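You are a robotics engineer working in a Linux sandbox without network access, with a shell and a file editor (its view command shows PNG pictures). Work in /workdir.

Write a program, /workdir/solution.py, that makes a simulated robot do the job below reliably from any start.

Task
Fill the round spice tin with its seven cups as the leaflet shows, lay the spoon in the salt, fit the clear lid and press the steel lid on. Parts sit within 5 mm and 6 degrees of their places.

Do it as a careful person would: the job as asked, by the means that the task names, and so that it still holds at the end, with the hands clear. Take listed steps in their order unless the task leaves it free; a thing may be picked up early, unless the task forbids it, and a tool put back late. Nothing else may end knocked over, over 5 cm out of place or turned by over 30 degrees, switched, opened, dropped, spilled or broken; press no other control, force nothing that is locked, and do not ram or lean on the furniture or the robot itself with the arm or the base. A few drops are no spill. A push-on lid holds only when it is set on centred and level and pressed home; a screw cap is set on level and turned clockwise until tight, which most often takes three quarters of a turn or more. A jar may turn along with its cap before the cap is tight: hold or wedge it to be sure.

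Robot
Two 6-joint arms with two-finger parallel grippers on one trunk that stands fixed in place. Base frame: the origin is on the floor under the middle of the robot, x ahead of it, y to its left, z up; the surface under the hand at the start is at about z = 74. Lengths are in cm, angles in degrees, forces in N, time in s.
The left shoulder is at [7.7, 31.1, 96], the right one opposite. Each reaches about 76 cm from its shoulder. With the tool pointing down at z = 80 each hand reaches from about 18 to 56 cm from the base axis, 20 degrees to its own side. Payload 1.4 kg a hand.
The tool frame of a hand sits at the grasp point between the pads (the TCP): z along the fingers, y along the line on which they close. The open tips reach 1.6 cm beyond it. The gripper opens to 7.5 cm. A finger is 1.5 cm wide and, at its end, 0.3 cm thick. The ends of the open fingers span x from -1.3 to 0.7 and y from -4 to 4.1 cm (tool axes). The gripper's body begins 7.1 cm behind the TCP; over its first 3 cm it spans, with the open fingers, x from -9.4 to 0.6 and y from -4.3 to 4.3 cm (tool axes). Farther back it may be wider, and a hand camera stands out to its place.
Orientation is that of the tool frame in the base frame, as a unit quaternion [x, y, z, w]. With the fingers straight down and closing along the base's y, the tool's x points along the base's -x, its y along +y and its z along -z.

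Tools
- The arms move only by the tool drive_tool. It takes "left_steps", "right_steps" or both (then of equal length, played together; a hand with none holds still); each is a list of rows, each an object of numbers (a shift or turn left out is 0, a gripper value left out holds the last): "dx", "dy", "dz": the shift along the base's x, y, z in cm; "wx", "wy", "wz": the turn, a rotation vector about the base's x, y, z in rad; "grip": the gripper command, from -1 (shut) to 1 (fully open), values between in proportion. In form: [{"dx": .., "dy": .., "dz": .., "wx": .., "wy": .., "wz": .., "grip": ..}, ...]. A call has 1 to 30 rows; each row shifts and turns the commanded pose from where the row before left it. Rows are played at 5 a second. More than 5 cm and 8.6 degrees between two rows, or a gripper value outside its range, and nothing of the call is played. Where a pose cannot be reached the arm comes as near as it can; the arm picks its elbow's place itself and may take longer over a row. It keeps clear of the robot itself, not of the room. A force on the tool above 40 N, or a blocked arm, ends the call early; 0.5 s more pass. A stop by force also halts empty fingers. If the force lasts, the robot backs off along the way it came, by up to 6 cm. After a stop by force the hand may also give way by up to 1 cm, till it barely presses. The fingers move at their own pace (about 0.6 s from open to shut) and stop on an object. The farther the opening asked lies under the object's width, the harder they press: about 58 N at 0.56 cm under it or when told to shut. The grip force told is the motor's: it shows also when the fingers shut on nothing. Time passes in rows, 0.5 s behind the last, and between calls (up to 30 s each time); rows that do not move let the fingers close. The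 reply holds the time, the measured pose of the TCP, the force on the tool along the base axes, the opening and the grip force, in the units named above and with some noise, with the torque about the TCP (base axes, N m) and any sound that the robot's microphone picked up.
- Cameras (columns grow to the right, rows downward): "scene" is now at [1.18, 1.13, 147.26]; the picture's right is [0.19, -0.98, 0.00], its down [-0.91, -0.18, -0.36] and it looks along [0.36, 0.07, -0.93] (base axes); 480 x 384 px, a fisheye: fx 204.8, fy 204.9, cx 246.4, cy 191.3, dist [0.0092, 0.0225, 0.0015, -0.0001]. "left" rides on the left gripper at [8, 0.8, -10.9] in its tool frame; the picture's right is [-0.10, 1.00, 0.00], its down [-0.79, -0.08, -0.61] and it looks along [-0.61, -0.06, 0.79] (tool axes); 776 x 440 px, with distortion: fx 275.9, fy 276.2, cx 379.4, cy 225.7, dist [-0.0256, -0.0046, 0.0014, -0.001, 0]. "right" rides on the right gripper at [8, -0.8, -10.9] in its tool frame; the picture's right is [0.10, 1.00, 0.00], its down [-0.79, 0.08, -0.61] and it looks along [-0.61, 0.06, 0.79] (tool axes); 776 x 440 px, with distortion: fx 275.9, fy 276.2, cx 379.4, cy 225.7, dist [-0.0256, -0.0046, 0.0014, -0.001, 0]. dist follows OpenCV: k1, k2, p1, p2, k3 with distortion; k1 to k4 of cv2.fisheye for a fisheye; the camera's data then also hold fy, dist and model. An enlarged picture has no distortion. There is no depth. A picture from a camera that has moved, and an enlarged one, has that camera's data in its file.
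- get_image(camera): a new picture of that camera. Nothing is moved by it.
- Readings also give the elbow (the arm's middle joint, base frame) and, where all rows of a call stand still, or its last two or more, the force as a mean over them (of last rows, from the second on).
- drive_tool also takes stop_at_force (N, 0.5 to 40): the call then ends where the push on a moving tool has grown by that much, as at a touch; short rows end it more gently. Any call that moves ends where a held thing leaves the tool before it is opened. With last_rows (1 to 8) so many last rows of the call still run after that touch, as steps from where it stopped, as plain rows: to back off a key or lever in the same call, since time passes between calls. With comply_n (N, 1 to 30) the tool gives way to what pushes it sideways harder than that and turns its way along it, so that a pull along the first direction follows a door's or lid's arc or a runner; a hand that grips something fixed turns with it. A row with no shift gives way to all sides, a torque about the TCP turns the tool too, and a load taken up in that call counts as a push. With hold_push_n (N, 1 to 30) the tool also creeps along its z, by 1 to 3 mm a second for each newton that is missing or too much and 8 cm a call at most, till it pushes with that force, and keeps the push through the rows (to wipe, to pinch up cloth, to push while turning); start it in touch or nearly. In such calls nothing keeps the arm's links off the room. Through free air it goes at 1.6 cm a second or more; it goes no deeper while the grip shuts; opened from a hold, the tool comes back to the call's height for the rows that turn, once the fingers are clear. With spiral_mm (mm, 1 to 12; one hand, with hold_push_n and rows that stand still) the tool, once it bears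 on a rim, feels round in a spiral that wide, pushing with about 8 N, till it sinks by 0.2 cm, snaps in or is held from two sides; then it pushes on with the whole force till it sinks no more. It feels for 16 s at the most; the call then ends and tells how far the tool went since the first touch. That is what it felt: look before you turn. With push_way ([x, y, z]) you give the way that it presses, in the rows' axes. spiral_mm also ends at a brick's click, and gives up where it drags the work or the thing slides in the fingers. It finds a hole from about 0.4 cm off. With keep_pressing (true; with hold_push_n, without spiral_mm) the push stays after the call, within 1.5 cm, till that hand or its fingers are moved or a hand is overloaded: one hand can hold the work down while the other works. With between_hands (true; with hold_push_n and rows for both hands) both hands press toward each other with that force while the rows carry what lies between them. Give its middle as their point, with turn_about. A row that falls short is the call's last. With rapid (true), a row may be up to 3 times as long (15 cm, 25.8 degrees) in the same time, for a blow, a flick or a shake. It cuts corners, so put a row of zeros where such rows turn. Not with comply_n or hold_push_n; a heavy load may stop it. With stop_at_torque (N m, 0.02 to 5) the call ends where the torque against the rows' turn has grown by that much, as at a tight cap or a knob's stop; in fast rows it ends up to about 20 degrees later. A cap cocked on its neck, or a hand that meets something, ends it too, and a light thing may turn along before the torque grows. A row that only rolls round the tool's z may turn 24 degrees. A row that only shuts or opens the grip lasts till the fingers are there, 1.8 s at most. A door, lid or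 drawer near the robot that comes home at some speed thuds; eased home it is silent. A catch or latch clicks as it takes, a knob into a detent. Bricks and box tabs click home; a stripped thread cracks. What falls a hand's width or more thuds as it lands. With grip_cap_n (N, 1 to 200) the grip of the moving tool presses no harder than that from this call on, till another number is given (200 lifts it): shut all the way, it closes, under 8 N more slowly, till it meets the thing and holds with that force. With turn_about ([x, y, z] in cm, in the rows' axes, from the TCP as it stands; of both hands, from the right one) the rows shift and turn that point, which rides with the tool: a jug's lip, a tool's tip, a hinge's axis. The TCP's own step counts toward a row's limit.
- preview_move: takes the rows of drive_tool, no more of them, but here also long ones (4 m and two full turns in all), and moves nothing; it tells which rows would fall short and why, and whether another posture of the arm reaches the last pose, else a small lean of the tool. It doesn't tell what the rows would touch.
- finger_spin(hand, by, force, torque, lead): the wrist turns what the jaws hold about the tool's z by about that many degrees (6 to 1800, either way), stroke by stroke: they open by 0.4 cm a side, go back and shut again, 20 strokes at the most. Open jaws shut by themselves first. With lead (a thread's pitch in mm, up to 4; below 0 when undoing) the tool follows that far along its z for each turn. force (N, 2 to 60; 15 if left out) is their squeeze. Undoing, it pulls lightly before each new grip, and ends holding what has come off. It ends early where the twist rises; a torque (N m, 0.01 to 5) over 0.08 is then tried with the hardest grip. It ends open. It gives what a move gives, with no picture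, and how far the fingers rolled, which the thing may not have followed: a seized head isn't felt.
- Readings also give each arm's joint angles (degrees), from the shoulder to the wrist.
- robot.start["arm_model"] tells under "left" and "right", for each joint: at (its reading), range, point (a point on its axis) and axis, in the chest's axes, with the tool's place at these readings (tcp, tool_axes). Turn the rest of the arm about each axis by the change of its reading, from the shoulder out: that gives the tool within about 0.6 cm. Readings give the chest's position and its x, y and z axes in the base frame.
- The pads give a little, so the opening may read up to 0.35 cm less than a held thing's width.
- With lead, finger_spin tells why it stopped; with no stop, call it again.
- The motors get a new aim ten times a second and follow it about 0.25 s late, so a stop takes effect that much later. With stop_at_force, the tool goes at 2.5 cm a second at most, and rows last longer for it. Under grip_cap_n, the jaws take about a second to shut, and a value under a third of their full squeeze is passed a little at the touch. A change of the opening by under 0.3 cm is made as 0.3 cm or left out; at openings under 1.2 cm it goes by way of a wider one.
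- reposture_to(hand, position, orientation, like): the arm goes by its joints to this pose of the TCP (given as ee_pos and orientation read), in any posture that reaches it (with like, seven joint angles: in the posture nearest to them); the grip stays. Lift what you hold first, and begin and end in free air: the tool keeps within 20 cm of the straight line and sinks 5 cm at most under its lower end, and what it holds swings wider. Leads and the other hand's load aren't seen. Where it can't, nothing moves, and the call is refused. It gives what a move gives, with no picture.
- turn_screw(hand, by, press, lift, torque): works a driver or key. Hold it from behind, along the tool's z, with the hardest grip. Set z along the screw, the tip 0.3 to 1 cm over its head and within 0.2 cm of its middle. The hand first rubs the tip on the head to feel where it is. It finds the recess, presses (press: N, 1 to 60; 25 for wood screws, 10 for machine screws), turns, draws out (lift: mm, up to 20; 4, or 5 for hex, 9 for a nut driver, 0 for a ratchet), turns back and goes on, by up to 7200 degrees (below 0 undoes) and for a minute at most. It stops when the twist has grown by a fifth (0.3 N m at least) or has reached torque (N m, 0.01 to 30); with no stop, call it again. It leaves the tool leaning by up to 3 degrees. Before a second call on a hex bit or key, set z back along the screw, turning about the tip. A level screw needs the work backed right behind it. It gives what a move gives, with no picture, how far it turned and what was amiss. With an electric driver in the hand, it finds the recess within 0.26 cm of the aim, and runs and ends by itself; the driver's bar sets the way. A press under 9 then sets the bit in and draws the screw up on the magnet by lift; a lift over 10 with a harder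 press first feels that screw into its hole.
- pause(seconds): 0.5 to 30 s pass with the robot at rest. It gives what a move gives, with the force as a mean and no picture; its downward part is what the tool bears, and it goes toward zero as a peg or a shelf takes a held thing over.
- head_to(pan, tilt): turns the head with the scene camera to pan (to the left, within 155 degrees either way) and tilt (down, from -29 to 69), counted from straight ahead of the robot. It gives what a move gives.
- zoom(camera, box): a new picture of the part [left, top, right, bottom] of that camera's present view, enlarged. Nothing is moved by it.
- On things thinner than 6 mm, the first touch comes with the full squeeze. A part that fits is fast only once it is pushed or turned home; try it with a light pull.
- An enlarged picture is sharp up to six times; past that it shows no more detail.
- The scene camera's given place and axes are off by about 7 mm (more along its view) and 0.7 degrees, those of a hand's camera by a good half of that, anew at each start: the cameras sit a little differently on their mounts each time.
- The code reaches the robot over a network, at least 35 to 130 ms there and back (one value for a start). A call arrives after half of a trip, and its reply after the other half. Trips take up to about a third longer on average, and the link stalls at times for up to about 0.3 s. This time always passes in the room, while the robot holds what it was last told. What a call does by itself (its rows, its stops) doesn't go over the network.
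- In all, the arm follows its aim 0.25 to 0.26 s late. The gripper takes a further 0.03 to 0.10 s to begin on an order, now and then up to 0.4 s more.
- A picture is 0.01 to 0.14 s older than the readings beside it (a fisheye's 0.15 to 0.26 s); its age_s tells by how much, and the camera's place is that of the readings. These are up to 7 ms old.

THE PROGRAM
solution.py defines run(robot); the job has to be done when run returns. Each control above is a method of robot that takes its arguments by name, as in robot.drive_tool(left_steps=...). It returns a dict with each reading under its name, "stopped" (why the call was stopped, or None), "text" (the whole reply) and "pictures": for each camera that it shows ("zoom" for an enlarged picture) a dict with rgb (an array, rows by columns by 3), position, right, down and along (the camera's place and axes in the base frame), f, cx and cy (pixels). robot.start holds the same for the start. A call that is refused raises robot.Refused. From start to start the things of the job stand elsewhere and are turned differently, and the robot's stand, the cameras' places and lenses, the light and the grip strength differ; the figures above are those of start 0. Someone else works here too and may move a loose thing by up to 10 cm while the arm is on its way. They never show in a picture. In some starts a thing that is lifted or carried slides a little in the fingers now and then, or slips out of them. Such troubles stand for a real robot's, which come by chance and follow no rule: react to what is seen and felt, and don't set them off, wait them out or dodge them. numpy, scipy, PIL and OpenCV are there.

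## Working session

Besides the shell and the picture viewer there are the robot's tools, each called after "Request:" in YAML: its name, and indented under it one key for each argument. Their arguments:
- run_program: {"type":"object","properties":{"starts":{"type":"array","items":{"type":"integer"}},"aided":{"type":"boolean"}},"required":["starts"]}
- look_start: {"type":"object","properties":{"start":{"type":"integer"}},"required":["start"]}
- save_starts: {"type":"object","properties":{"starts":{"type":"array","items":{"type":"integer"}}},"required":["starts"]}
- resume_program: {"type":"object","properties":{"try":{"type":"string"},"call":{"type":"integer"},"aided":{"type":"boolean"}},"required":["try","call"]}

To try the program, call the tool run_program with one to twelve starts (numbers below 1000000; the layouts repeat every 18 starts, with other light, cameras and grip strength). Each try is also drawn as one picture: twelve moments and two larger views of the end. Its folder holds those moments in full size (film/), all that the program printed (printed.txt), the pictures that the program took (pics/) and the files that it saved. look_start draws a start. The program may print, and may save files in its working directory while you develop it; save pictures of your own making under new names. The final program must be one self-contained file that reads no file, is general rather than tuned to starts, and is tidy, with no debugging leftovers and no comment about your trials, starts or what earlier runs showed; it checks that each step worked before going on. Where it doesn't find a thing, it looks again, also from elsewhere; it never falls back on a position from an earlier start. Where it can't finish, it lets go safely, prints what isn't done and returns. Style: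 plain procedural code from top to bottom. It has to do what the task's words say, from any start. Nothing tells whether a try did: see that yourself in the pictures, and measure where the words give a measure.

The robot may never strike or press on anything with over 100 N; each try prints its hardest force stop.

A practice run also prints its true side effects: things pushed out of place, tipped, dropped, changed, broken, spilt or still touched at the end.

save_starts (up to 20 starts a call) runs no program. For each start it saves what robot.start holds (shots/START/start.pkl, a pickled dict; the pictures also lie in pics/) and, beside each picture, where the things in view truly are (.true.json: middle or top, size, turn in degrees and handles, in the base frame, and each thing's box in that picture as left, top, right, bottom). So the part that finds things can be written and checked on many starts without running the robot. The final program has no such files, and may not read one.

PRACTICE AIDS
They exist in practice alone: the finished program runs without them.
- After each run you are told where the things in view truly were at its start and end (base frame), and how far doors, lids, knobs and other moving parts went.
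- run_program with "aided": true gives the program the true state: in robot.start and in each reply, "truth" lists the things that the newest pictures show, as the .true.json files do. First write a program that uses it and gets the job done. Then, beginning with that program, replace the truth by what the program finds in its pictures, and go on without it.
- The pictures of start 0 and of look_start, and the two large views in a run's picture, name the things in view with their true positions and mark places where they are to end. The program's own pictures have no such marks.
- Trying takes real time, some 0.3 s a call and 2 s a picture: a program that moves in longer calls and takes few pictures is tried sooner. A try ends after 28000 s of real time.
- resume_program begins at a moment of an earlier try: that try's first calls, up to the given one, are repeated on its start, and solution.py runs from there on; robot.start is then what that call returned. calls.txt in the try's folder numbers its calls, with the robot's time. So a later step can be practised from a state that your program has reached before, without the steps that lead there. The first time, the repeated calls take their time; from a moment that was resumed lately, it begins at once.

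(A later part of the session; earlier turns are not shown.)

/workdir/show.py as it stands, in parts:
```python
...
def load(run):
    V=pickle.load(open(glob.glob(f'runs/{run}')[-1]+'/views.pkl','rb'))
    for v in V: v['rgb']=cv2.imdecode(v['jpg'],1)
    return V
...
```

```bash
cd /workdir && cat src/25_survey.py src/30_hand.py
```

```text
# ---------------------------------------------------------------- the head camera

def scene_view(w, points):
    head = w["lens"]["scene"]
    picture = zoom_on(w, "scene", head["position"], camera_axes(head), points)
    view = new_view(picture, picture["position"] - w["head_error"], camera_axes(picture))
    keep(view)  #DBG
    return view


def plan_view(eye, views):
    """The whole table, as a camera at the head's place would show it looking straight down."""
    x, y = np.mgrid[SURVEY_X[1]:SURVEY_X[0]:-0.09, SURVEY_Y[1]:SURVEY_Y[0]:-0.09]
    points, rgb = np.stack([x, y, 0 * x + 77], -1), np.zeros(x.shape + (3,), np.uint8)
    inmost = np.full(x.shape, -1e9)
    for view in views:
        px = project(view, points)
        inside = np.minimum(px, np.array(view["rgb"].shape[1::-1]) - px).min(-1)
        rgb[inside > inmost] = sample(view["rgb"], px)[inside > inmost]
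        inmost = np.maximum(inside, inmost)
    picture = {"rgb": rgb, "f": (eye[2] - 77) / 0.09,
               "cx": (SURVEY_Y[1] - eye[1]) / 0.09, "cy": (SURVEY_X[1] - eye[0]) / 0.09}
    return new_view(picture, eye, -np.eye(3)[[1, 0, 2]])


def at_height(view, px, z):
    """The point at this height that a pixel shows."""
    ray = np.r_[(px - view["middle"]) / view["f"], 1] @ view["axes"]
    return view["eye"] + ray * (z - view["eye"][2]) / ray[2]


def peaks(score, count, apart):
    """The pixels where a map is highest, one from each hill."""
    score, found = score.copy(), []
    for _ in range(count):
        found.append(np.unravel_index(score.argmax(), score.shape)[::-1])
        cv2.circle(score, [int(v) for v in found[-1]], apart, -9, -1)
    return np.array(found)


def likely_places(plan, kind, z, count, yaws=(0,)):
    """Where in the plan view a thing's outline, in one of these headings, meets most edges."""
    maps, middle, scores = widened(edge_maps(plan), 3), np.array([45, 10, z]), []
    maps = maps - 0.5 * np.array([cv2.blur(m, (21, 21)) for m in maps])
    pad = np.pad(maps, ((0, 0), (130, 130), (130, 130)))
    for yaw in yaws:
        outline = outline_of(new_thing(kind, middle, spin(yaw)))
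        points, _, across = edges_of(plan, outline[::max(len(outline) // 40, 1)] * [[1], [1], [0]])
        spots = np.round((project(plan, points) - project(plan, middle)) / 2).astype(int) + 130
        scores.append(sum(pad[way, v:v + maps.shape[1], u:u + maps.shape[2]]
                          for way, (u, v) in zip(way_of(across), spots)))
    return [new_thing(kind, at_height(plan, 2 * np.array([u, v]), z), spin(yaws[np.argmax([s[v, u] for s in scores])]))
            for u, v in peaks(np.max(scores, 0), count, 18)]


def slid_to(view, thing, z):
    """The thing, moved along the line of sight to this height."""
    return dict(thing, centre=at_height(view, project(view, thing["centre"]), z))


def tone_round(view, thing, radii):
    return tone_at(view, np.concatenate([circle(thing["centre"], thing["rot"][:, 2], r, 24) for r in radii]))


def on_wood(view, thing, radii):
    return tone_round(view, thing, radii)[1] < WOOD


def best_fit(view, guesses, limits, least):
    best = max((fit_thing(view, guess, limits) for guess in guesses), key=lambda t: t["cover"], default=None)
    return best if best and best["cover"] > least else None


def apart(a, b):
    return size(level(a - b))


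def in_tin(w, place):
    return apart(place, w["tin"]["centre"]) < TIN_R


def beyond_board(w, places):
    """How far places lie outside the board's edge; below 0 they are on it."""
    return np.abs((places - w["board"]["centre"]) @ w["board"]["rot"][:, :2]).max(-1) - BOARD_HALF


def ground_at(w, place):
    return TABLE_Z + BOARD_H * (beyond_board(w, place) < 0)


def bare_spots(w, plan):
    """Spots on the board, and on the table from its near corner to the tin, that show bare wood."""
    board, steps = w["board"], np.linspace(-1, 1, 5) * (BOARD_HALF - 4.5)
    tin_y = (w["tin"]["centre"] - board["centre"]) @ board["rot"][:, 1]
    spots = [[x, y, 0] for x in steps for y in steps]
    spots += [[1 - BOARD_HALF, y * np.sign(tin_y), -BOARD_H] for y in np.arange(BOARD_HALF + 5, abs(tin_y) + 5, 4)]
    spots = board["centre"] + spots @ board["rot"].T
    woods = [sample(plan["tones"], project(plan, circle(spot, UP, 3.6, 24))[None])[0, :, 1] < WOOD for spot in spots]
    return [spot for spot, wood in zip(spots, woods) if wood.mean() > 0.8]


def find_tin(w, plan):
    """Find the tin and the board; the tin's known height also tells how high the camera is."""
    guesses = [guess for guess in likely_places(plan, "tin", TABLE_Z + TIN_H, 3)
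               if "tin" not in w or apart(guess["centre"], w["tin"]["centre"]) < 13]
    tin = best_fit(plan, guesses, (1, 1, 2.5, 0, 0, 0), 0.45)
    if not tin:
        return False
    w["head_error"] = (tin["centre"][2] - TABLE_Z - TIN_H) * UP
    plan["eye"] = plan["eye"] - w["head_error"]
    w["tin"] = dict(tin, centre=tin["centre"] - w["head_error"])
    guesses = [guess for guess in likely_places(plan, "board", TABLE_Z + BOARD_H, 3, range(-45, 45, 3))
               if on_wood(plan, guess, (4, 8, 12))]
    board = best_fit(plan, guesses[:1], (1, 1, 1, 0, 0, 3), 0.3)
    if board:
        w["board"] = slid_to(plan, board, TABLE_Z + BOARD_H)
        w["spots"] = bare_spots(w, plan)
    return bool(board)


def find_cups(w, plan):
    """Find the seven cups by their rims and tell them apart by the colours of their spices."""
    cups = [fit_thing(plan, guess, (0.7, 0.7, 1.2, 22, 22, 0)) for guess in likely_places(plan, "cup", 78.4, 16)
            if in_tin(w, guess["centre"]) or on_wood(plan, guess, (3.5, 4.2))]
    seen = np.array([tone_round(plan, cup, (0.6, 1.2, 1.7)) for cup in cups]).reshape(-1, 3)
    doubt, cast = np.array([max(0.6 - cup["cover"], 0) for cup in cups]), ZERO
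    for _ in range(3):
        errors = seen - np.array([SPICE_TONES[name] for name in CUPS])[:, None]
        costs = np.linalg.norm((errors - cast) * [0.4, 1, 1.5], axis=-1) + doubt + 0.02 * np.arange(len(cups))
        names, chosen = linear_sum_assignment(costs)
        cast = np.median(errors[names, chosen], 0)
    dbg("cups", costs[names, chosen], chosen, np.array([cups[k]["cover"] for k in chosen]), cast)  #DBG
    w["cups"] = {}
    for name, k in zip(names, chosen):
        cup = cups[k]
        if costs[name, k] > 0.65:
            continue
        if in_tin(w, cup["centre"]):
            cup = slid_to(plan, cup, TABLE_Z + TIN_FLOOR + CUP_H)
            if tilt_of(cup) < 9:
                cup = fit_thing(plan, new_thing("cup", cup["centre"]), (0.4, 0.4, 0, 0, 0, 0))
        elif tilt_of(cup) > 7:
            cup = slid_to(plan, cup, TABLE_Z + BOARD_H / 2 + CUP_H)
        else:
            cup = slid_to(plan, new_thing("cup", cup["centre"]), ground_at(w, cup["centre"]) + CUP_H)
        w["cups"][CUPS[name]] = cup
    return len(w["cups"]) == len(CUPS)


def grey_patches(view, place, count):
    """Points at the height of a place where the picture has grey patches the size of the spoon's bowl."""
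    scale = view["f"] / ((place - view["eye"]) @ view["axes"][2])
    blue = cv2.GaussianBlur(view["tones"][..., 1], (0, 0), 0.25 * scale)
    patches = cv2.morphologyEx(blue, cv2.MORPH_TOPHAT, np.ones((int(2.6 * scale) | 1,) * 2, np.uint8))
    patches = cv2.GaussianBlur(patches, (0, 0), 0.35 * scale)
    return [at_height(view, px, place[2]) for px in peaks(patches, count, int(1.5 * scale))]


def fit_spoon(view, bowls, yaws, depth, outline):
    """The spoon with its bowl at one of these places, by its outline and by the grey within its bowl."""
    guesses = [dict(new_thing("spoon", bowl, spin(yaw) @ turn([roll, 0, 0])), outline=outline)
               for bowl in bowls for yaw in yaws for roll in (-0.7, 0, 0.7)]
    spoons = [fit_thing(view, guess, (0.6, 0.6, depth, 24, 18, 18)) for guess in guesses]
    for spoon in spoons:
        out = heading(np.linspace(45, 315, 24)) @ spoon["rot"].T
        inside, outside = sample(view["tones"], project(view, spoon["centre"] + [0.8 * out, 1.35 * out]))[..., 1]
        spoon["cover"] = 0.7 * spoon["cover"] + 0.3 * np.clip((inside - outside) / 0.3, 0, 1).mean()
    best = max(spoons, key=lambda spoon: spoon["cover"], default=None)
    return best if best and best["cover"] > 0.55 else None


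def find_spoon(w, plan):
    """Find the spoon on or near the board."""
    bowls = [bowl for bowl in grey_patches(plan, w["board"]["centre"] + 0.5 * UP, 90)
             if beyond_board(w, bowl) < 14 and apart(bowl, w["tin"]["centre"]) > TIN_R + 1
             and on_wood(plan, new_thing("spoon", bowl), (1.8, 2.4))
             and all(apart(bowl, cup["centre"]) > CUP_R + 2 for cup in w["cups"].values())]
    w["spoon"] = fit_spoon(plan, bowls[:3], range(0, 360, 30), 0.1, SPOON_TOP)
    return bool(w["spoon"])


def find_lid(w, plan, kind):
    """Find a lid that lies outside the tin."""
    guesses = [guess for guess in likely_places(plan, kind, TABLE_Z + 0.5 + LIDS[kind]["top"], 4)
               if apart(guess["centre"], w["tin"]["centre"]) > 2 * TIN_R - 2]
    guesses = [guess for guess in guesses if has_knob(plan, guess, kind)]
    w[kind] = best_fit(plan, guesses, (1, 1, 1.5, 4, 4, 0), 0.5)
    return bool(w[kind])


def has_knob(view, lid, kind):
    knob = dict(lid, centre=lid["centre"] + 0.6 * LIDS[kind]["knob"] * UP)
    return tone_round(view, knob, (0.3, 0.6))[0] < tone_round(view, knob, (2.5, 3.5))[0] - 0.2


def survey(w, find=None, *what):
    """Picture the whole table and find the tin and what is asked for; if need be, with the head turned."""
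    for hand in HANDS:
        park(w, w[hand])
    for pan, tilt in HEAD_POSES:
        if w["head"] != (pan, tilt):
            w["robot"].head_to(pan=pan, tilt=tilt)
            w["robot"].pause(seconds=0.5)
            w["head"], w["lens"]["scene"] = (pan, tilt), w["robot"].get_image(camera="scene")["pictures"]["scene"]
        w["head_error"] = ZERO
        tiles = [scene_view(w, np.array([[x + a, y + b, 77.0] for a in (-1, 18, 37) for b in (-1, 18, 37)]))
                 for x in range(*SURVEY_X, 36) for y in range(*SURVEY_Y, 36)]
        del VIEWS[-8:]  #DBG
        plan = plan_view(tiles[0]["eye"], tiles)
        keep(plan)  #DBG
        if find_tin(w, plan) and (not find or find(w, plan, *what)):
            return True
        dbg("SURVEY FAILED")  #DBG
    return False


# ---------------------------------------------------------------- the hand's camera

def hand_view(w, arm, points):
    """An enlarged picture of these points by the hand's camera."""
    pos, rot = pose_of(arm)
    picture = zoom_on(w, arm["hand"], pos + rot @ arm["eye"], arm["axes"] @ rot.T, points)
    arm["rot"] = camera_axes(picture).T @ arm["axes"]
    arm["pos"] = picture["position"] - arm["rot"] @ arm["eye_as_read"]
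    pos, rot = pose_of(arm)
    view = new_view(picture, pos + rot @ arm["eye"], arm["axes"] @ rot.T)
    keep(view)  #DBG
    return view


def finger_outline(gap):
    """The edges of both fingertips, in tool axes."""
    corners = np.array([[EDGE_X, gap / 2 + END_THICK + 1.6 * THICKENS, END_Z - 1.6],
                        [EDGE_X, gap / 2 + END_THICK, END_Z], [EDGE_X, gap / 2, END_Z],
                        [EDGE_X - END_WIDTH, gap / 2, END_Z], [EDGE_X - END_WIDTH - WIDENS, gap / 2, END_Z - 1]])
    one = np.concatenate([line(a, b, count) for a, b, count in zip(corners, corners[1:], (10, 6, 6, 6))])
    return np.r_[one, one * [1, -1, 1]]


def sight_fingers(w, arm):
    """Find where the camera sits on the hand from the outline of the open fingertips."""
    pos, rot = pose_of(arm)
    outline = finger_outline(arm["gap"])
    points = outline[:, 0]
    view = hand_view(w, arm, pos + np.r_[points * [1, 1.35, 1] + [1.5, 0, 1], points - [1.5, 0, 1]] @ rot.T)
    view.update(eye=arm["eye_as_read"], axes=arm["axes"], tones=cv2.GaussianBlur(view["tones"], (0, 0), 1.0))
    across = unit(project(view, points + 0.01 * outline[:, 1]) - project(view, points))[:, ::-1] * [2.5, -2.5]
    arm["fingers"].append((view, points, across))

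    def score(shifts):
        total = 0
        for seen, edge, out in arm["fingers"]:
            px = project(seen, edge - shifts[:, None])
            step = np.linalg.norm(sample(seen["tones"], px + out) - sample(seen["tones"], px - out), axis=-1)
            total = total + (step / (step + 0.6)).mean(1)
        return total

    shift = climb(score, [1.3, 1.3, 1.3])
    arm["eye"] = arm["eye_as_read"] + shift
    view["marks"].append((project(view, points - shift) - view["middle"], np.ones(len(points), bool)))  #DBG
    dbg("fingers", arm["hand"], shift, score(shift[None]) / len(arm["fingers"]))  #DBG


def correct(arm, seen, known):
    """Set the hand's pose right: what seemed to lie at one pose lies at another."""
    fix = known["rot"] @ seen["rot"].T
    dbg("   fix", (known["centre"] - seen["centre"]), np.degrees(turn_vector(fix)), "cover %.2f" % seen.get("cover", 0))  #DBG
    arm["offset"] = known["centre"] + fix @ (pose_of(arm)[0] - seen["centre"]) - arm["pos"]
    arm["tilt"] = fix @ arm["tilt"]


def locate(w, arm, thing, reach, tilt):
    """Tie the hand's pose to a thing whose place is known. Tells whether the thing was seen."""
    limits = np.r_[reach, reach, 0.7 * reach + 0.1, tilt * thing["turns"]]
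    seen = fit_thing(hand_view(w, arm, around(thing, limits)), thing, limits)
    if seen["cover"] > thing["least"]:
        correct(arm, seen, thing)
    else: dbg("NOT SEEN", seen["cover"], seen["centre"] - thing["centre"])  #DBG
    return seen["cover"] > thing["least"]


def tin_and_cups(w, arm):
    """The tin's rim and as much of its cups' rims as the hand's camera can see, as one thing."""
    pos, rot = pose_of(arm)
    eye, tin, rims = pos + rot @ arm["eye"], w["tin"], [outline_of(w["tin"])]
    for cup in w["cups"].values():
        if in_tin(w, cup["centre"]):
            rim = outline_of(cup)
            passing = eye + (rim[:, 0] - eye) * (tin["centre"][2] - eye[2]) / (cup["centre"][2] - eye[2])
            rims.append(rim[np.linalg.norm(passing - tin["centre"], axis=1) < TIN_R - 0.3])
    ring_begun = any(apart(rim[:, 0].mean(0), tin["centre"]) > CUP_R for rim in rims[1:] if len(rim) > 15)
    return dict(tin, outline=moved(np.concatenate(rims), np.eye(3), -tin["centre"]), least=0.25,
                turns=np.array([1, 1, ring_begun]))


def held_thing(arm):
    pos, rot = pose_of(arm)
    return dict(arm["hold"], centre=pos + rot @ arm["hold"]["centre"], rot=rot @ arm["hold"]["rot"])


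def holding(arm):
    return arm["loaded"] and abs(arm["gap"] + 0.1 - arm["hold"]["width"]) < 0.4


def sight_held(w, arm):
    """See how the thing lies in the fingers. Tells whether it is there."""
    if not holding(arm):
        return False
    limits = arm["hold"]["slides"]
    view = hand_view(w, arm, around(held_thing(arm), limits))
    seen, (pos, rot) = fit_thing(view, held_thing(arm), limits), pose_of(arm)
    dbg("   held", (seen["centre"] - pos) @ rot - arm["hold"]["centre"], np.degrees(turn_vector(arm["hold"]["rot"].T @ rot.T @ seen["rot"])), "cover %.2f" % seen["cover"], arm["gap"])  #DBG
    if seen["cover"] > seen["least"]:
        arm["hold"] = dict(seen, centre=(seen["centre"] - pos) @ rot, rot=rot.T @ seen["rot"])
    return True
```

```bash
cd /workdir && cat src/40_plan.py src/50_handle.py src/60_cups.py
```

```text
# ---------------------------------------------------------------- choosing a grip
# A hold is a thing as it lies in a hand's tool axes. A station is a place where a thing is taken or
# set down: its "centre", the "turns" that it may have there, and the fingers' "spare" opening.

def new_hold(kind, hand, width, pitch, point, yaw=0, at=ZERO, odd=0):
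    """The hold with this point of the tool at a point of the thing, and the tool so pitched and turned.
    odd: how much room, in cm, it must gain to be worth choosing."""
    rot = tool_turn(yaw, pitch).T
    return dict(new_thing(kind, point - rot @ at, rot), hand=hand, width=width, odd=odd + abs(pitch - 15) / 300)


def new_station(centre, turns, spare):
    return {"centre": centre, "turns": np.reshape(turns, (-1, 3, 3)), "spare": spare}


def grip_point(pitch, inset, depth):
    """The point, in tool axes, that lies depth above the fingers' ends and inset from their straight edge."""
    return np.array([EDGE_X - inset, 0, END_Z]) + depth * UP @ tool_turn(0, pitch)


def tool_pose(hold, centre, rot):
    """The tool's pose that has a held thing at this pose."""
    tool = rot @ hold["rot"].T
    return centre - tool @ hold["centre"], tool


def any_heading(rot):
    return swing(UP, rot[:, 2]) @ np.array([spin(yaw) for yaw in range(-180, 180, 5)])


def finger_points(gap):
    """Points on the outer faces of both fingers."""
    return np.array([[x, side * (gap / 2 + max(END_THICK + THICKENS * back, 0.42 * back - 0.2)), END_Z - back]
                     for back in (0, 0.45, 0.9, 1.3, 1.8, 2.3, 2.7, 3.1, 3.6, 4.4, 5.5, 7) for side in (-1, 1)
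                     for x in np.linspace(EDGE_X, EDGE_X - max(END_WIDTH + WIDENS * back, 1.5), 3 if back < 2 else 5)])


BODY_POINTS = np.array([[x, y, z] for x in (-9.4, -6, -3, 0.6) for y in (-4.3, 0, 4.3) for z in (-7.1, -10)]
                       + [[x, y, z] for x in (7.3, 10.1) for y in (-2, 0, 2) for z in (-13.2, -11.8, -10.4)])


def obstacles(w, at):
    """What the hand must miss near a place: (top's centre, inner radius, outer radius, margin)."""
    within = in_tin(w, at)
    things = [(w["tin"]["centre"], TIN_R - 0.18, TIN_R, 0.1 if within else 0.8)]
    things += [(cup["centre"] + CUP_R * size(level(cup["rot"][:, 2])) * UP, CUP_R - CUP_WALL, CUP_R,
                0 if within and in_tin(w, cup["centre"]) else 0.6) for cup in w["cups"].values()]
    return [(top, inner if outer > CUP_R or apart(top, at) < CUP_R else -9, outer, margin)
            for top, inner, outer, margin in things if apart(top, at) < outer + 17]


def distance_to(beside, above):
    return np.where((beside > 0) & (above > 0), np.hypot(beside, above), np.maximum(beside, above)).min(1)


def ease(w, arm, pos, rot, hand, things):
    """How much room, in cm, each pose leaves to the things and to the ends of the arm's reach."""
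    reach = np.minimum(inverse(arm, pos, rot)[1], inverse(arm, pos + 5 * UP, rot)[1] + 3)
    result, near = (reach - 8) / 30 - 9 * (reach < 1), reach >= 1
    points = np.float32(pos[near, None] + hand @ rot[near].transpose(0, 2, 1))
    height = points[..., 2] - TABLE_Z
    rooms = [result[near], height[:, -len(BODY_POINTS):].min(1) - BOARD_H - 1, height.min(1) + 0.4,
             distance_to(beyond_board(w, points), height - BOARD_H) + 0.4]
    for top, inner, outer, margin in things:
        out = np.hypot(points[..., 0] - top[0], points[..., 1] - top[1])
        rooms.append(distance_to(np.maximum(out - outer, inner - out), points[..., 2] - top[2]) - margin)
    result[near] = np.min(rooms, 0)
    return result


def rate(w, holds, station):
    """The station, with the room that each hold leaves in each turn, and with each hold's best turn."""
    things, rooms, best = obstacles(w, station["centre"]), [], []
    for hold in holds:
        arm, hand = w[hold["hand"]], np.r_[finger_points(hold["width"] + station["spare"]), BODY_POINTS]
        pos, rot = tool_pose(hold, station["centre"], station["turns"])
        rooms.append(ease(w, arm, pos, rot, hand, things))
        best.append(np.argmax(np.minimum(rooms[-1], 0.8) + rot[:, :, 1] @ np.cross(UP, unit(pos[0] - arm["shoulder"])) / 50))
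    rooms = np.array(rooms)
    return dict(station, rooms=rooms, room=np.minimum(rooms[range(len(holds)), best], 0.6), rots=station["turns"][best])


def free_stops(w, radius, height, spare):
    """Stations where a thing of this radius and height can stand clear of the others."""
    others = [(cup["centre"], CUP_R) for cup in w["cups"].values()] + [(w["tin"]["centre"], TIN_R)]
    if w["spoon"]:
        others.append((w["spoon"]["centre"], HANDLE_END))
    return [new_station(spot + height * UP, any_heading(np.eye(3)), spare) for spot in w["spots"]
            if all(apart(spot, centre) > radius + r + 1.8 for centre, r in others)]


def best_move(holds, start, end):
    """The hold that leaves most room at both of two rated stations, with those stations and that room."""
    room = np.minimum(start["room"], end["room"])
    k = np.argmax(room - [hold["odd"] for hold in holds])
    return {"hold": holds[k], "room": room[k],
            "start": dict(start, rot=start["rots"][k]), "end": dict(end, rot=end["rots"][k])}


def plan_move(w, holds, start, end, stops):
    """The move from start to end or, if no one grip suits both, to the best stop on the way."""
    start, end = rate(w, holds, start), rate(w, holds, end)
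    move = best_move(holds, start, end)
    room = move["room"] + 0.1
    if room < min(start["room"].max(), end["room"].max(), 0.3):
        for stop in sorted(stops, key=lambda stop: apart(stop["centre"], end["centre"])):
            stop = rate(w, holds, stop)
            if holds[0]["turns"][2]:
                legs = [np.minimum(stop["rooms"], other["room"][:, None]).max(0) for other in (start, end)]
                suits = sum(np.roll(np.minimum(*legs), k) for k in range(-4, 5))
                stop = rate(w, holds, dict(stop, turns=stop["turns"][[suits.argmax()]]))
            first = best_move(holds, start, stop)
            least = min(first["room"], best_move(holds, stop, end)["room"])
            if least > room:
                move, room = first, least + 0.03
    return move


# ---------------------------------------------------------------- taking and setting down

def pose_over(arm, station, height):
    return tool_pose(arm["hold"], station["centre"] + height * UP, station["rot"])


def approach(w, arm, station, stages, look):
    """Come down to a station in stages (height, accuracy); at each, look and set the hand right."""
    for height, within in stages:
        pos, rot = pose_over(arm, station, height)
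        above = pos + UP * max(pose_of(arm)[0][2] - pos[2], 0)
        if not (go(w, arm, above, rot, 2 * within) and creep(w, arm, pos, rot, 0.7 + height / 5)):
            return False
        for _ in range(4):
            if not look(height):
                return False
            dbg("stage", height, off_by(arm, *pose_over(arm, station, height)), "est", held_thing(arm)["centre"])  #DBG
            truth(w)  #DBG
            if off_by(arm, *pose_over(arm, station, height)) < 1.4 * within:
                break
            if not go(w, arm, *pose_over(arm, station, height), within):
                return False
    return True


def look_into_tin(w, arm, rot):
    """Bring the hand over the tin, where its camera sees the whole rim, and find the tin."""
    if not travel(w, arm, w["tin"]["centre"] - rot[:, 2] * 7.5 / -rot[2, 2], rot):
        return False
    if not locate(w, arm, w["tin"], 3.5, 8):
        return False
    arm["offsets"].append(arm["offset"])
    return True


def take(w, move, thing, force):
    """Grip a thing and lift it clear. Tells whether the hand holds it."""
    station, arm = move["start"], w[move["hold"]["hand"]]
    arm["hold"], inside = move["hold"], in_tin(w, thing["centre"]) and thing["centre"][2] < w["tin"]["centre"][2] - 0.5
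    pos, rot = pose_over(arm, station, 0)
    if not (look_into_tin(w, arm, rot) if inside else travel(w, arm, pos + 7 * UP, rot)):
        return False
    if len(arm["fingers"]) < 4 and arm["gap"] > OPEN - 0.3:
        sight_fingers(w, arm)
    if not (inside or locate(w, arm, thing, 3.5, 9)):
        return False
    set_gap(w, arm, arm["hold"]["width"] + station["spare"])
    if not approach(w, arm, station, ((4.4, 0.1), (1.7, 0.1)) if inside else ((3.5, 0.3), (1.6, 0.12)),
                    lambda height: locate(w, arm, tin_and_cups(w, arm) if inside else thing, 0.8, 4)):
        return False
    arm["offsets"].append(arm["offset"])
    if not creep(w, arm, pos, rot) and size(pos - pose_of(arm)[0]) > 0.6:
        return False
    set_gap(w, arm, 0, force)
    arm["loaded"] = True
    truth(w)  #DBG
    if not (holding(arm) and rise(w, arm, 1.4) and rise(w, arm, 6 if inside else 3, 1.5)):
        return False
    truth(w)  #DBG
    if not inside:
        forget_sightings(arm)
    return sight_held(w, arm)


def let_go(w, arm, station):
    """Open the fingers and draw the hand straight up."""
    if arm["loaded"]:
        arm["loaded"] = False
        set_gap(w, arm, arm["hold"]["width"] + station["spare"])
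    truth(w)  #DBG
    if arm["pos"][2] < HIGH - 4:
        rise(w, arm, 1.4)
        rise(w, arm, HIGH - 3.5 - arm["pos"][2], 1.5)
    truth(w)  #DBG


def set_in_tin(w, arm, station, stages):
    """Lower the held thing to its place in the tin, or as near to the floor as the fingers find room.
    Tells whether it got there."""
    if not (look_into_tin(w, arm, pose_over(arm, station, 0)[1]) and sight_held(w, arm)):
        return False
    for short in np.arange(-0.05, 0.8, 0.1):
        rated = rate(w, [arm["hold"]], dict(station, centre=station["place"] + short * UP))
        if rated["room"][0] > 0.18:
            break
    station = dict(station, centre=station["place"], rot=rated["rots"][0])
    dbg("room now", rated["room"][0], "short", short, bearing(station["rot"][:, 0]))  #DBG
    if rated["room"][0] < -0.3 or not approach(w, arm, station, stages, lambda height: locate(w, arm, tin_and_cups(w, arm), 0.8, 4)
                    and (height < 3 or sight_held(w, arm))):
        return False
    pos, rot = pose_over(arm, station, short)
    creep(w, arm, pos, rot, 0.5)
    dbg("down", pose_of(arm)[0] - pos, "est", held_thing(arm)["centre"])  #DBG
    truth(w)  #DBG
    return pose_of(arm)[0][2] - pos[2] < 1.0


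def set_on_ground(w, arm, station):
    """Stand the held thing at a free spot, feeling for the ground."""
    forget_sightings(arm)
    if travel(w, arm, *pose_over(arm, station, 2.2)) and holding(arm):
        push_down(w, arm, 2, 16)
    dbg("ground", pose_of(arm)[0] - pose_over(arm, station, 0)[0], w["reply"]["text"][:200].replace("\n", "|"))  #DBG
    truth(w)  #DBG


def find_tin_again(w, arm):
    """Carry the load aside and look for the tin, which may have been moved. Tells how far it went."""
    before, side = w["tin"]["centre"], np.sign(arm["shoulder"][1])
    inside = [cup for cup in w["cups"].values() if in_tin(w, cup["centre"])]
    aside, rot = before + [-8, 30 * side, 10], pose_of(arm)[1]
    rise(w, arm, max(HIGH - 2 - arm["pos"][2], 0.1))
    travel(w, arm, aside, spin(bearing(aside - arm["shoulder"]) - yaw_of(rot)) @ rot)
    survey(w)
    for cup in inside:
        cup["centre"] = cup["centre"] + w["tin"]["centre"] - before
    dbg("TIN AGAIN", w["tin"]["centre"] - before)  #DBG
    return w["tin"]["centre"] - before


def deliver(w, move, stops, put, *how):
    """Set the held thing down where the move ends; if that fails twice, on a free spot. Then let go."""
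    arm, end = w[move["hold"]["hand"]], move["end"]
    for _ in range(2 * ("place" in end)):
        if put(w, arm, end, *how) or not holding(arm):
            return let_go(w, arm, end)
        shift = find_tin_again(w, arm)
        end = dict(end, centre=end["centre"] + shift, place=end["place"] + shift)
    if "place" in end:
        dbg("FALLBACK")  #DBG
        end = max((rate(w, [arm["hold"]], stop) for stop in stops or [move["start"]]),
                  key=lambda stop: stop["room"][0] + apart(stop["centre"], w["tin"]["centre"]) / 50)
        end["rot"] = end["rots"][0]
    set_on_ground(w, arm, end)
    let_go(w, arm, end)


# ---------------------------------------------------------------- the cups

CUP_HOLDS = [new_hold("cup", hand, 2 * CUP_R, pitch, grip_point(pitch, inset, 0.9))
             for hand in HANDS for pitch in range(0, 50, 5) for inset in (0.25, 0.6, 0.95)]


def place_of(w, name):
    """Where the middle of a cup's rim belongs."""
    middle = w["tin"]["centre"] - (TIN_H - TIN_FLOOR - CUP_H) * UP
    return middle + RING_R * heading(RING[name]) if name in RING else middle


def roomiest_near(w, place):
    """The place, shifted a little away from a cup that stands too near it."""
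    options = place + np.array([[x, y, 0] for x in np.linspace(-0.2, 0.2, 21) for y in np.linspace(-0.2, 0.2, 21)])
    gaps = [TIN_R - TIN_WALL - CUP_R - np.linalg.norm(level(options - w["tin"]["centre"]), axis=1)]
    gaps += [np.linalg.norm(level(options - cup["centre"]), axis=1) - 2 * CUP_R for cup in w["cups"].values()]
    return options[np.argmax(np.minimum(np.min(gaps, 0), 0.25) - 0.5 * np.linalg.norm(options - place, axis=1))]


def cup_station(w, centre, rot=np.eye(3)):
    return new_station(centre, any_heading(rot), 0.45 if in_tin(w, centre) else OPEN - 2 * CUP_R)


def move_cup(w, name):
    """Take a cup to its place, or to a spot from which another grip can take it there."""
    cup = w["cups"].pop(name)
    place, stops = roomiest_near(w, place_of(w, name)), free_stops(w, CUP_R, CUP_H, 2)
    move = plan_move(w, CUP_HOLDS, cup_station(w, cup["centre"], cup["rot"]),
                     dict(cup_station(w, place + 0.3 * UP), place=place), stops)
    show_move(w, name + " cup", move)  #DBG
    w["cups"][name] = cup
    taken = take(w, move, cup, 20)
    del w["cups"][name]
    if taken:
        deliver(w, move, stops, set_in_tin, ((7.4, 0.15), (4.7, 0.1), (1.5, 0.1)))
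    else:
        let_go(w, w[move["hold"]["hand"]], move["start"])


def sits_right(w, name, within):
    cup = w["cups"][name]
    return apart(cup["centre"], place_of(w, name)) < within and tilt_of(cup) < 6


def fill_tin(w, CUPS=CUPS):
    """Put the cups in, in the leaflet's order, looking over all of them after each move."""
    moves, passed = dict.fromkeys(CUPS, 0), set()
    while survey(w, find_cups):
        dbg("SURVEY", w["tin"]["centre"], "%.2f" % w["tin"]["cover"], *["%s %s %.2f" % (n[:3], (c["centre"] - place_of(w, n))[:2], c.get("cover", 0)) for n, c in w["cups"].items() if in_tin(w, c["centre"])])  #DBG
        astray = [name for name in CUPS if not sits_right(w, name, 0.7)]
        if not astray:
            return True
        passed.update(CUPS[:CUPS.index(astray[0])])
        moves[astray[0]] += 1
        if moves[astray[0]] > 8:
            return False
        move_cup(w, astray[0])
    return False
```

```bash
cd /workdir && cat src/70_spoon.py src/80_lids.py src/90_run.py src/05_dbg.txt x6.py lg.sh show.py
```

```text
# ---------------------------------------------------------------- the spoon

SPOON_MIDDLE = np.array([(HANDLE_END - BOWL_R) / 2, 0, 0])
SPOON_HOLDS = [new_hold("spoon", hand, 2 * HANDLE_HALF, pitch, np.array([0, 0, END_Z - depth]), yaw,
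                        np.array([2.2, 0, 0]), odd=(0.5 - depth) * 1.2 + yaw / 3000)
               for hand in HANDS for yaw in (0, 180) for pitch in range(-20, 50, 5) for depth in (0.5, 0.3)]
END_HOLDS = [new_hold("spoon", hand, BOWL_R + HANDLE_END, pitch, np.array([x, 0, END_Z - 0.5]), yaw, SPOON_MIDDLE)
             for hand in HANDS for yaw in (-90, 90) for pitch in range(-30, 50, 5) for x in (-0.1, 0.3)]


def spoon_place(w):
    """The station where the spoon lies in the middle of the salt."""
    place = w["cups"]["salt"]["centre"] - SALT_DEPTH * UP + SPOON_H * UP - spin(SPOON_BEARING) @ SPOON_MIDDLE
    return dict(new_station(place, spin(SPOON_BEARING), 0.7), place=place)


def come_to_rest(w, spoon):
    """The spoon, slid along the head camera's line of sight to where it rests on the table or the board."""
    eye = w["lens"]["scene"]["position"] - w["head_error"]
    underside = np.r_[SPOON_TOP[:, 0], SPOON_FOOT[:, 0], circle(-0.62 * UP, UP, 0.93, 16), circle(-SPOON_H * UP, UP, 0.6, 16)]
    for z in np.arange(TABLE_Z, TABLE_Z + 4, 0.05):
        centre = eye + (spoon["centre"] - eye) * (z - eye[2]) / (spoon["centre"][2] - eye[2])
        points = centre + underside @ spoon["rot"].T
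        if (points[:, 2] > TABLE_Z + BOARD_H * (beyond_board(w, points) < -0.3) - 0.1).all():
            break
    return dict(spoon, centre=centre)


def study_spoon(w, spoon):
    """The spoon with its tilt, which shows best to a hand's camera that looks along the handle."""
    yaw = bearing(spoon["rot"][:, 0])
    looks = [hold for hold in SPOON_HOLDS if 24 < angle(hold["rot"][2], -UP) < 41]
    station = rate(w, looks, new_station(spoon["centre"] + 5.5 * UP, [spin(yaw + a) for a in (0, -20, 20, -40, 40)], 6))
    k = np.argmax(station["room"] - [abs(wrap(bearing(rot[:, 0]) - yaw)) / 200 for rot in station["rots"]])
    arm = w[looks[k]["hand"]]
    dbg("study", arm["hand"], station["room"][k], wrap(bearing(station["rots"][k][:, 0]) - yaw))  #DBG
    if not travel(w, arm, *tool_pose(looks[k], station["centre"], station["rots"][k])):
        return None
    if len(arm["fingers"]) < 4:
        sight_fingers(w, arm)
    view = hand_view(w, arm, around(spoon, (3, 3, 2, 0, 0, 0)))
    bowls = [bowl for bowl in grey_patches(view, spoon["centre"], 8) if apart(bowl, spoon["centre"]) < 4]
    seen = fit_spoon(view, bowls[:2], (yaw - 12, yaw + 12), 1.8, KINDS["spoon"]["outline"])
    if not seen:
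        return None
    spoon = come_to_rest(w, dict(seen, centre=spoon["centre"]))
    correct(arm, seen, spoon)
    dbg("spoon", spoon["centre"] + spoon["rot"] @ (SPOON_MIDDLE - 0.45 * UP), "yaw", bearing(spoon["rot"][:, 0]), "pitch/roll", np.degrees(np.arcsin(spoon["rot"][2, :2])))  #DBG
    return spoon


def move_spoon(w):
    """Take the spoon to the salt, or first lay it where another grip can take it there."""
    spoon, w["spoon"] = study_spoon(w, w["spoon"]), None
    if not spoon:
        return
    stops = free_stops(w, HANDLE_END, SPOON_H, 1.6)
    start = new_station(spoon["centre"], spoon["rot"], 0.7 if in_tin(w, spoon["centre"]) else 1.8)
    move = plan_move(w, SPOON_HOLDS + END_HOLDS * (tilt_of(spoon) > 15), start, spoon_place(w), stops)
    show_move(w, "little spice spoon", move)  #DBG
    for hand in HANDS:
        if hand != move["hold"]["hand"]:
            park(w, w[hand])
    if take(w, move, spoon, 15):
        deliver(w, move, stops, set_in_tin, ((4.6, 0.15), (1.8, 0.1)))
    else:
        let_go(w, w[move["hold"]["hand"]], start)


def find_spoon_in_salt(w, plan):
    """Find the spoon in the salt or, failing that, outside the tin."""
    if not find_cups(w, plan):
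        return False
    salt = w["cups"]["salt"]["centre"] + (SPOON_H - SALT_DEPTH) * UP
    guesses = [dict(new_thing("spoon", salt - spin(yaw) @ SPOON_MIDDLE, spin(yaw)), outline=SPOON_TOP)
               for yaw in range(0, 360, 30)]
    w["spoon"] = best_fit(plan, guesses, (0.5, 0.6, 0.1, 5, 5, 18), 0.0)
    dbg("in salt?", w["spoon"]["cover"], w["spoon"]["centre"] - spoon_place(w)["place"], bearing(w["spoon"]["rot"][:, 0]))  #DBG
    return w["spoon"]["cover"] > 0.7 or find_spoon(w, plan)


def lay_spoon(w):
    """Lay the spoon in the salt, looking after each move."""
    for _ in range(7):
        if not survey(w, find_spoon_in_salt):
            return False
        if in_tin(w, w["spoon"]["centre"]):
            return True
        move_spoon(w)
    return False


# ---------------------------------------------------------------- the lids

def lid_place(w, kind):
    """The station where a lid is home."""
    place = w["tin"]["centre"] + LIDS[kind]["home"] * UP
    return dict(new_station(place, any_heading(np.eye(3)), 3), place=place)


def locate_lid(w, arm, height):
    """Tie the hand's pose to the head camera's picture of the held lid; from high up, also see that
    the tin is still there. Tells whether all was seen."""
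    lid, limits = held_thing(arm), (2.5, 2.5, 2.5, 9, 9, 0) if height > 5 else (0.7, 0.7, 0.7, 3, 3, 0)
    view = scene_view(w, np.r_[around(lid, limits), around(w["tin"], (1, 1, 1, 0, 0, 0))])
    seen = fit_thing(view, lid, limits)
    tin = fit_thing(view, w["tin"], (1, 1, 0, 0, 0, 0))
    dbg("lid seen", seen["cover"], "tin", tin["cover"], tin["centre"] - w["tin"]["centre"])  #DBG
    if not holding(arm) or seen["cover"] < lid["least"] or (height > 5 and tin["cover"] < 0.2):
        return False
    correct(arm, dict(lid, rot=swing(UP, lid["rot"][:, 2])), dict(seen, rot=swing(UP, seen["rot"][:, 2])))
    return True


def lower_lid(w, arm, station, kind):
    """Bring the held lid centred and level over the tin and set it home. Tells whether it got there."""
    rated = rate(w, [arm["hold"]], station)
    station = dict(station, rot=rated["rots"][0])
    on_rim = LIDS[kind]["top"] - LIDS[kind]["home"]
    if rated["room"][0] < -0.3 or not travel(w, arm, *pose_over(arm, station, on_rim + 5.5)):
        return False
    if not approach(w, arm, station, ((on_rim + 5.5, 0.5), (on_rim + 0.8, 0.08)), lambda height: locate_lid(w, arm, height)):
        return False
    if kind == "steel lid":
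        push_down(w, arm, 28, 30, spiral_mm=4)
        dbg(w["reply"]["text"].replace("\n", "|"))  #DBG
    else:
        creep(w, arm, *pose_over(arm, station, -0.1), 0.5)
    dbg("lid down", held_thing(arm)["centre"] - station["place"], tilt_of(held_thing(arm)))  #DBG
    truth(w)  #DBG
    return held_thing(arm)["centre"][2] - station["place"][2] < (9 if kind == "steel lid" else 1.0)


def lid_on_tin(w, kind):
    """The lid as the head camera shows it on the tin, or None."""
    for hand in HANDS:
        park(w, w[hand])
    lid, limits = new_thing(kind, lid_place(w, kind)["place"]), (2, 2, 2.5, 12, 12, 0)
    view = scene_view(w, around(lid, limits))
    lid = fit_thing(view, lid, limits)
    dbg("ON TIN", lid["cover"], lid["centre"] - lid_place(w, kind)["place"], tilt_of(lid), has_knob(view, lid, kind))  #DBG
    return lid if lid["cover"] > lid["least"] and has_knob(view, lid, kind) else None


def fit_lid(w, kind):
    """Take a lid by its knob and put it on, till it is seen to sit home."""
    holds = [new_hold(kind, hand, KNOB_WIDTH, pitch, grip_point(pitch, 0.7, 1.1), at=LIDS[kind]["knob"] * UP, odd=pitch / 200)
             for hand in HANDS for pitch in range(0, 45, 5)]
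    lid = None
    for _ in range(1):
        if not lid and not survey(w, find_lid, kind):
            return False
        lid = lid or w[kind]
        move = plan_move(w, holds, new_station(lid["centre"], any_heading(lid["rot"]), 3), lid_place(w, kind), [])
        show_move(w, {"clear lid": "clear inner lid", "steel lid": "spice tin lid"}[kind], move)  #DBG
        if take(w, move, lid, 45):
            deliver(w, move, [], lower_lid, kind)
        else:
            let_go(w, w[move["hold"]["hand"]], move["start"])
        lid = lid_on_tin(w, kind)
        if lid and size(lid["centre"] - lid_place(w, kind)["place"]) < 0.5 and tilt_of(lid) < 2:
            return True
    return False


# ---------------------------------------------------------------- the job

def truth(w):  #DBG
    T = {t["name"]: t for t in w["reply"].get("truth", [])}  #DBG
    w.setdefault("T", {}).update(T)  #DBG
    if w.get("now") in T and "round spice tin" in w["T"]:  #DBG
        t, tin = T[w["now"]], w["T"]["round spice tin"]  #DBG
        dbg("   truth", np.array(t["centre"]) - tin["centre"] + w["tin"]["centre"] + ({"little spice spoon": 0.45, "clear inner lid": -0.65, "spice tin lid": -0.35}.get(w["now"], 2) - 3.4) * UP - (1.15 * heading(t["yaw"]) if "spoon" in w["now"] else 0), t["tilt"], t["yaw"], "tin", tin["centre"])  #DBG
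def show_move(w, name, move):  #DBG
    w["now"], h = name, move["hold"]  #DBG
    dbg("====", name, h["hand"], "pitch %.0f yaw %.0f w %.1f" % (np.degrees(np.arcsin(-h["rot"][0, 2])), yaw_of(h["rot"].T), h["width"]), h["centre"], "room %.2f" % move["room"], move["start"]["centre"], "%.0f" % bearing(move["start"]["rot"][:, 0]), "->", move["end"]["centre"], "%.0f" % bearing(move["end"]["rot"][:, 0]), "TIN" if in_tin(w, move["end"]["centre"]) else "STOP")  #DBG
def new_world(robot):
    """All that the program knows: both arms, the cameras and the things as last seen."""
    w = {"robot": robot, "lens": dict(robot.start["pictures"]), "head": None, "cups": {}, "spoon": None}
    WW["w"] = w  #DBG
    for hand in HANDS:
        w[hand] = read_arm(robot.start["arm_model"][hand], np.array(robot.start["chest position"]))
    note(w, robot.start)
    for hand in HANDS:
        arm, picture = w[hand], w["lens"][hand]
        eye = (picture["position"] - arm["pos"]) @ arm["rot"]
        arm.update(hand=hand, offset=ZERO, tilt=np.eye(3), offsets=[ZERO], slack=np.zeros(6), parked=False, loaded=False,
                   fingers=[], eye=eye, eye_as_read=eye, axes=camera_axes(picture) @ arm["rot"])
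    return w
import pickle, time, traceback
np.set_printoptions(precision=2, suppress=True, linewidth=220)
VIEWS = []
LOG = []
WW = {}
def keep(view):
    view["marks"] = []
    d = {k: x for k, x in view.items() if k not in ('tones', 'rgb', 'edges')}
    d['jpg'] = cv2.imencode('.jpg', view['rgb'], [cv2.IMWRITE_JPEG_QUALITY, 93, cv2.IMWRITE_JPEG_SAMPLING_FACTOR, cv2.IMWRITE_JPEG_SAMPLING_FACTOR_444])[1]
    VIEWS.append(d)
def dbg(*a):
    t = WW['w']['reply']['time'] if WW and 'reply' in WW['w'] else 0
    LOG.append('%6.1f v%-3d ' % (t, len(VIEWS)) + ' '.join(('%.2f' % x if isinstance(x, float) else str(x)) for x in a))
    with open('log.txt', 'a') as f: f.write(LOG[-1] + '\n')
def dump():
    pickle.dump(VIEWS, open('views.pkl', 'wb'))
def run(robot):
    try:
        real_run(robot)
    except BaseException:
        dbg(traceback.format_exc()); print(traceback.format_exc()[-900:])
    import resource
    dbg('END', 'mem', resource.getrusage(resource.RUSAGE_SELF).ru_maxrss // 1024, 'cpu', time.process_time())
    dump()
def run(robot):
    w = new_world(robot)
    survey(w, lambda w, plan: find_cups(w, plan) and find_spoon(w, plan))
    print(fill_tin(w, CUPS[:1]), lay_spoon(w), fit_lid(w, "steel lid"))
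#!/bin/bash
# lg.sh RUN FROM-REGEX [N]
grep -vE "creep| go |gap " runs/$1/log.txt | awk -v p="$2" '$0~p{f=1} f' | sed -E 's/ tin \[[^]]*\]$//; s/ +/ /g' | cut -c1-${4:-170} | head -${3:-60}
import sys,pickle,cv2,numpy as np,glob
from mont import mont
def load(run):
    V=pickle.load(open(glob.glob(f'runs/{run}')[-1]+'/views.pkl','rb'))
    for v in V: v['rgb']=cv2.imdecode(v['jpg'],1)
    return V
def draw(v,label='',marks=True,W=640,H=480):
    im=(255*(v['rgb']/255.)**0.7).astype(np.uint8); k=min(W/im.shape[1],H/im.shape[0])
    im=cv2.resize(im,None,fx=k,fy=k,interpolation=cv2.INTER_AREA if k<1 else cv2.INTER_CUBIC)
    if marks:
      for px,good in v.get('marks',[]):
        for p,g in zip(px+v['middle'],good):
            if np.abs(p).max()<5000: cv2.circle(im,tuple(np.round((p+.5)*k-.5).astype(int)),1,(0,255,0) if g else (255,0,255),-1)
    cv2.putText(im,label,(4,16),0,0.6,(255,255,0),2)
    return im
if __name__=='__main__':
    V=load(sys.argv[1]); cols=int(sys.argv[2]); W=1560//cols
    ids=[]
    for a in sys.argv[3:]:
        if a=='n': continue
        ids+=list(range(int(a.split('-')[0]),int(a.split('-')[-1])+1))
    mont([draw(V[i-1],f'v{i}','n' not in sys.argv,W,int(W*.7)) for i in ids if i<=len(V)],cols)
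```

View /workdir/start0/pics/000_scene.png

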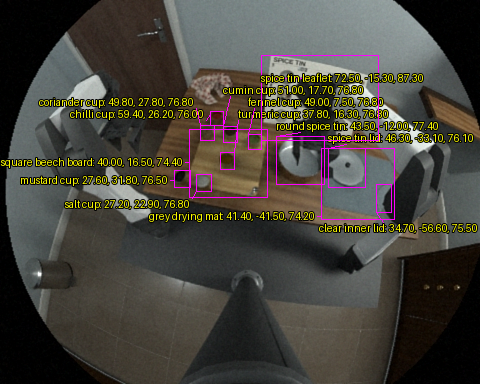

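```bash
cd /workdir && ls pics runs runs/001*/ runs/001*/pics | head -90; python3 - <<'E'
import json
t=json.load(open('shots/0/pics/000_scene.true.json')) if True else 0
print(json.dumps(t)[:3500])
E
```

```text
pics:

runs:
002_start1
003_start4
004_start4
005_start4
006_start15
006_start8
007_start0
008_start0
008_start12
008_start13
008_start2
008_start6
008_start7
008_start9
009_start8
010_start8
011_start8
012_start21
012_start8
013_start1
013_start10
013_start11
013_start14
013_start15
013_start16
013_start17
013_start20
013_start24
013_start3
013_start4
013_start5
014_start10
015_start12
015_start3
015_start8
015_start9
016_start4
017_start0
017_start13
017_start2
017_start6
{"time_s": 0.0, "things": [{"name": "round spice tin", "centre": [43.5, -12.0, 77.4], "size": [17.8, 17.8, 6.8], "yaw": -90.0, "tilt": 0, "foot_top_z": [74.0, 80.8], "box": [276, 136, 324, 184]}, {"name": "salt cup", "centre": [27.2, 22.9, 76.8], "size": [5.4, 5.4, 4.0], "yaw": -97.0, "tilt": 0, "foot_top_z": [74.8, 78.8], "box": [196, 174, 211, 191]}, {"name": "turmeric cup", "centre": [37.8, 16.3, 76.8], "size": [5.4, 5.4, 4.0], "yaw": 177.0, "tilt": 0, "foot_top_z": [74.8, 78.8], "box": [220, 152, 234, 169]}, {"name": "chilli cup", "centre": [59.4, 26.2, 76.0], "size": [5.4, 5.4, 4.0], "yaw": -12.0, "tilt": 0, "foot_top_z": [74.0, 78.0], "box": [210, 111, 223, 125]}, {"name": "fennel cup", "centre": [49.0, 7.5, 76.8], "size": [5.4, 5.4, 4.0], "yaw": -90.0, "tilt": 0, "foot_top_z": [74.8, 78.8], "box": [248, 134, 261, 149]}, {"name": "mustard cup", "centre": [27.6, 31.8, 76.5], "size": [5.4, 5.4, 4.0], "yaw": 11.0, "tilt": 15, "foot_top_z": [73.8, 79.3], "box": [174, 170, 190, 187]}, {"name": "coriander cup", "centre": [49.8, 27.8, 76.8], "size": [5.4, 5.4, 4.0], "yaw": -106.0, "tilt": 0,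 "foot_top_z": [74.8, 78.8], "box": [200, 125, 214, 140]}, {"name": "cumin cup", "centre": [51.0, 17.7, 76.8], "size": [5.4, 5.4, 4.0], "yaw": 158.0, "tilt": 0, "foot_top_z": [74.8, 78.8], "box": [223, 126, 237, 142]}, {"name": "little spice spoon", "centre": [27.7, 3.9, 75.2], "size": [4.4, 2.1, 0.9], "yaw": 149.0, "tilt": 0, "foot_top_z": [74.8, 75.7]}, {"name": "clear inner lid", "centre": [34.7, -56.6, 75.5], "size": [16.9, 16.9, 2.1], "yaw": 24.0, "tilt": 0, "foot_top_z": [74.5, 76.6], "box": [376, 184, 391, 212]}, {"name": "spice tin lid", "centre": [46.3, -33.1, 76.1], "size": [18.5, 18.5, 3.1], "yaw": 89.0, "tilt": 0, "foot_top_z": [74.5, 77.6], "box": [328, 148, 365, 187]}, {"name": "square beech board", "centre": [40.0, 16.5, 74.4], "size": [28.0, 28.0, 0.8], "yaw": -90.0, "tilt": 0, "foot_top_z": [74.0, 74.8], "box": [189, 129, 267, 197]}, {"name": "grey drying mat", "centre": [41.4, -41.5, 74.2], "size": [37.0, 29.0, 0.5], "yaw": -91.0, "tilt": 0, "foot_top_z": [74.0, 74.5], "box": [321, 148, 394, 219]}, {"name": "spice tin leaflet", "centre": [72.5, -15.3, 87.3], "size": [42.0, 19.3, 26.5], "yaw": -88.0, "tilt": 0, "foot_top_z": [74.0, 100.5], "box": [261, 55, 378, 140]}]}ls: cannot access 'runs/001*/': No such file or directory
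ls: cannot access 'runs/001*/pics': No such file or directory
```

```bash
cd /workdir && ls runs/002_start1 runs/002_start1/pics | head -40; ls /tmp/*.png | head -50; ls start0 start0/pics
```

```text
runs/002_start1:
pics

runs/002_start1/pics:
000_left.json
000_left.png
000_right.json
000_right.png
000_scene.json
000_scene.png
/tmp/a.png
/tmp/b.png
/tmp/m0.png
/tmp/m1.png
start0:
pics

start0/pics:
000_left.json
000_left.png
000_right.json
000_right.png
000_scene.json
000_scene.png
```

```bash
cd /workdir && for d in runs/003_start4 runs/004_start4 runs/005_start4; do echo $d; ls $d $d/pics | tr '\n' ' ' | cut -c1-900; echo; done; cat x1.py | head -40
```

```text
runs/003_start4
runs/003_start4: calls.txt film film.png pics printed.txt solution.py  runs/003_start4/pics: 000_left.json 000_left.png 000_right.json 000_right.png 000_scene.json 000_scene.png 001_zoom.json 001_zoom.png 002_zoom.json 002_zoom.png 003_zoom.json 003_zoom.png 004_zoom.json 004_zoom.png 005_zoom.json 005_zoom.png 006_zoom.json 006_zoom.png 007_zoom.json 007_zoom.png 012_right.json 012_right.png 

runs/004_start4
runs/004_start4: calls.txt film film.png pics printed.txt solution.py  runs/004_start4/pics: 000_left.json 000_left.png 000_right.json 000_right.png 000_scene.json 000_scene.png 002_scene.json 002_scene.png 063_left.json 063_left.png 065_left.json 065_left.png 067_left.json 067_left.png 069_left.json 069_left.png 070_zoom.json 070_zoom.png 071_zoom.json 071_zoom.png 072_zoom.json 072_zoom.png 

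runs/005_start4
runs/005_start4: calls.txt film film.png front.pkl pics printed.txt side.pkl side2.pkl solution.py  runs/005_start4/pics: 000_left.json 000_left.png 000_right.json 000_right.png 000_scene.json 000_scene.png 002_scene.json 002_scene.png 003_zoom.json 003_zoom.png 004_zoom.json 004_zoom.png 005_zoom.json 005_zoom.png 006_zoom.json 006_zoom.png 007_zoom.json 007_zoom.png 008_zoom.json 008_zoom.png 012_zoom.json 012_zoom.png 013_zoom.json 013_zoom.png 015_zoom.json 015_zoom.png 016_zoom.json 016_zoom.png 020_zoom.json 020_zoom.png 021_zoom.json 021_zoom.png 

def tsurvey(w):
    for h in HANDS: park(w, w[h])
    r = w['robot'].get_image(camera='scene')
    T = {t['name']: t for t in r['truth']}
    w['T'] = T
    w['tin'] = new_rim(np.array(T['round spice tin']['centre']) + 3.4 * UP, TIN_RIM_R, 0.15)
    for n in CUPS:
        w['cups'][n] = new_rim(np.array(T[n + ' cup']['centre']) + 2 * UP, CUP_RIM_R)
    dbg('survey', w['tin']['centre'], {n: c['centre'] - place_of(w, n) for n, c in w['cups'].items() if in_tin(w, c['centre'])})

def run(robot):
    w = new_world(robot)
    robot.head_to(pan=-3, tilt=56)
    for name in CUPS:
        tsurvey(w)
        place = place_of(w, name)
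        grip = best_grip(CUP_GRIPS, cup_headings(w, name, w['cups'][name]['centre']), cup_headings(w, name, place))
        dbg('====', name, grip, place - 2 * UP)
        held = take_cup(w, name, grip)
        if not held: break
        if not set_cup_in_tin(w, name, grip, held, place): break
    tsurvey(w)
    print(LOG[-1])
```

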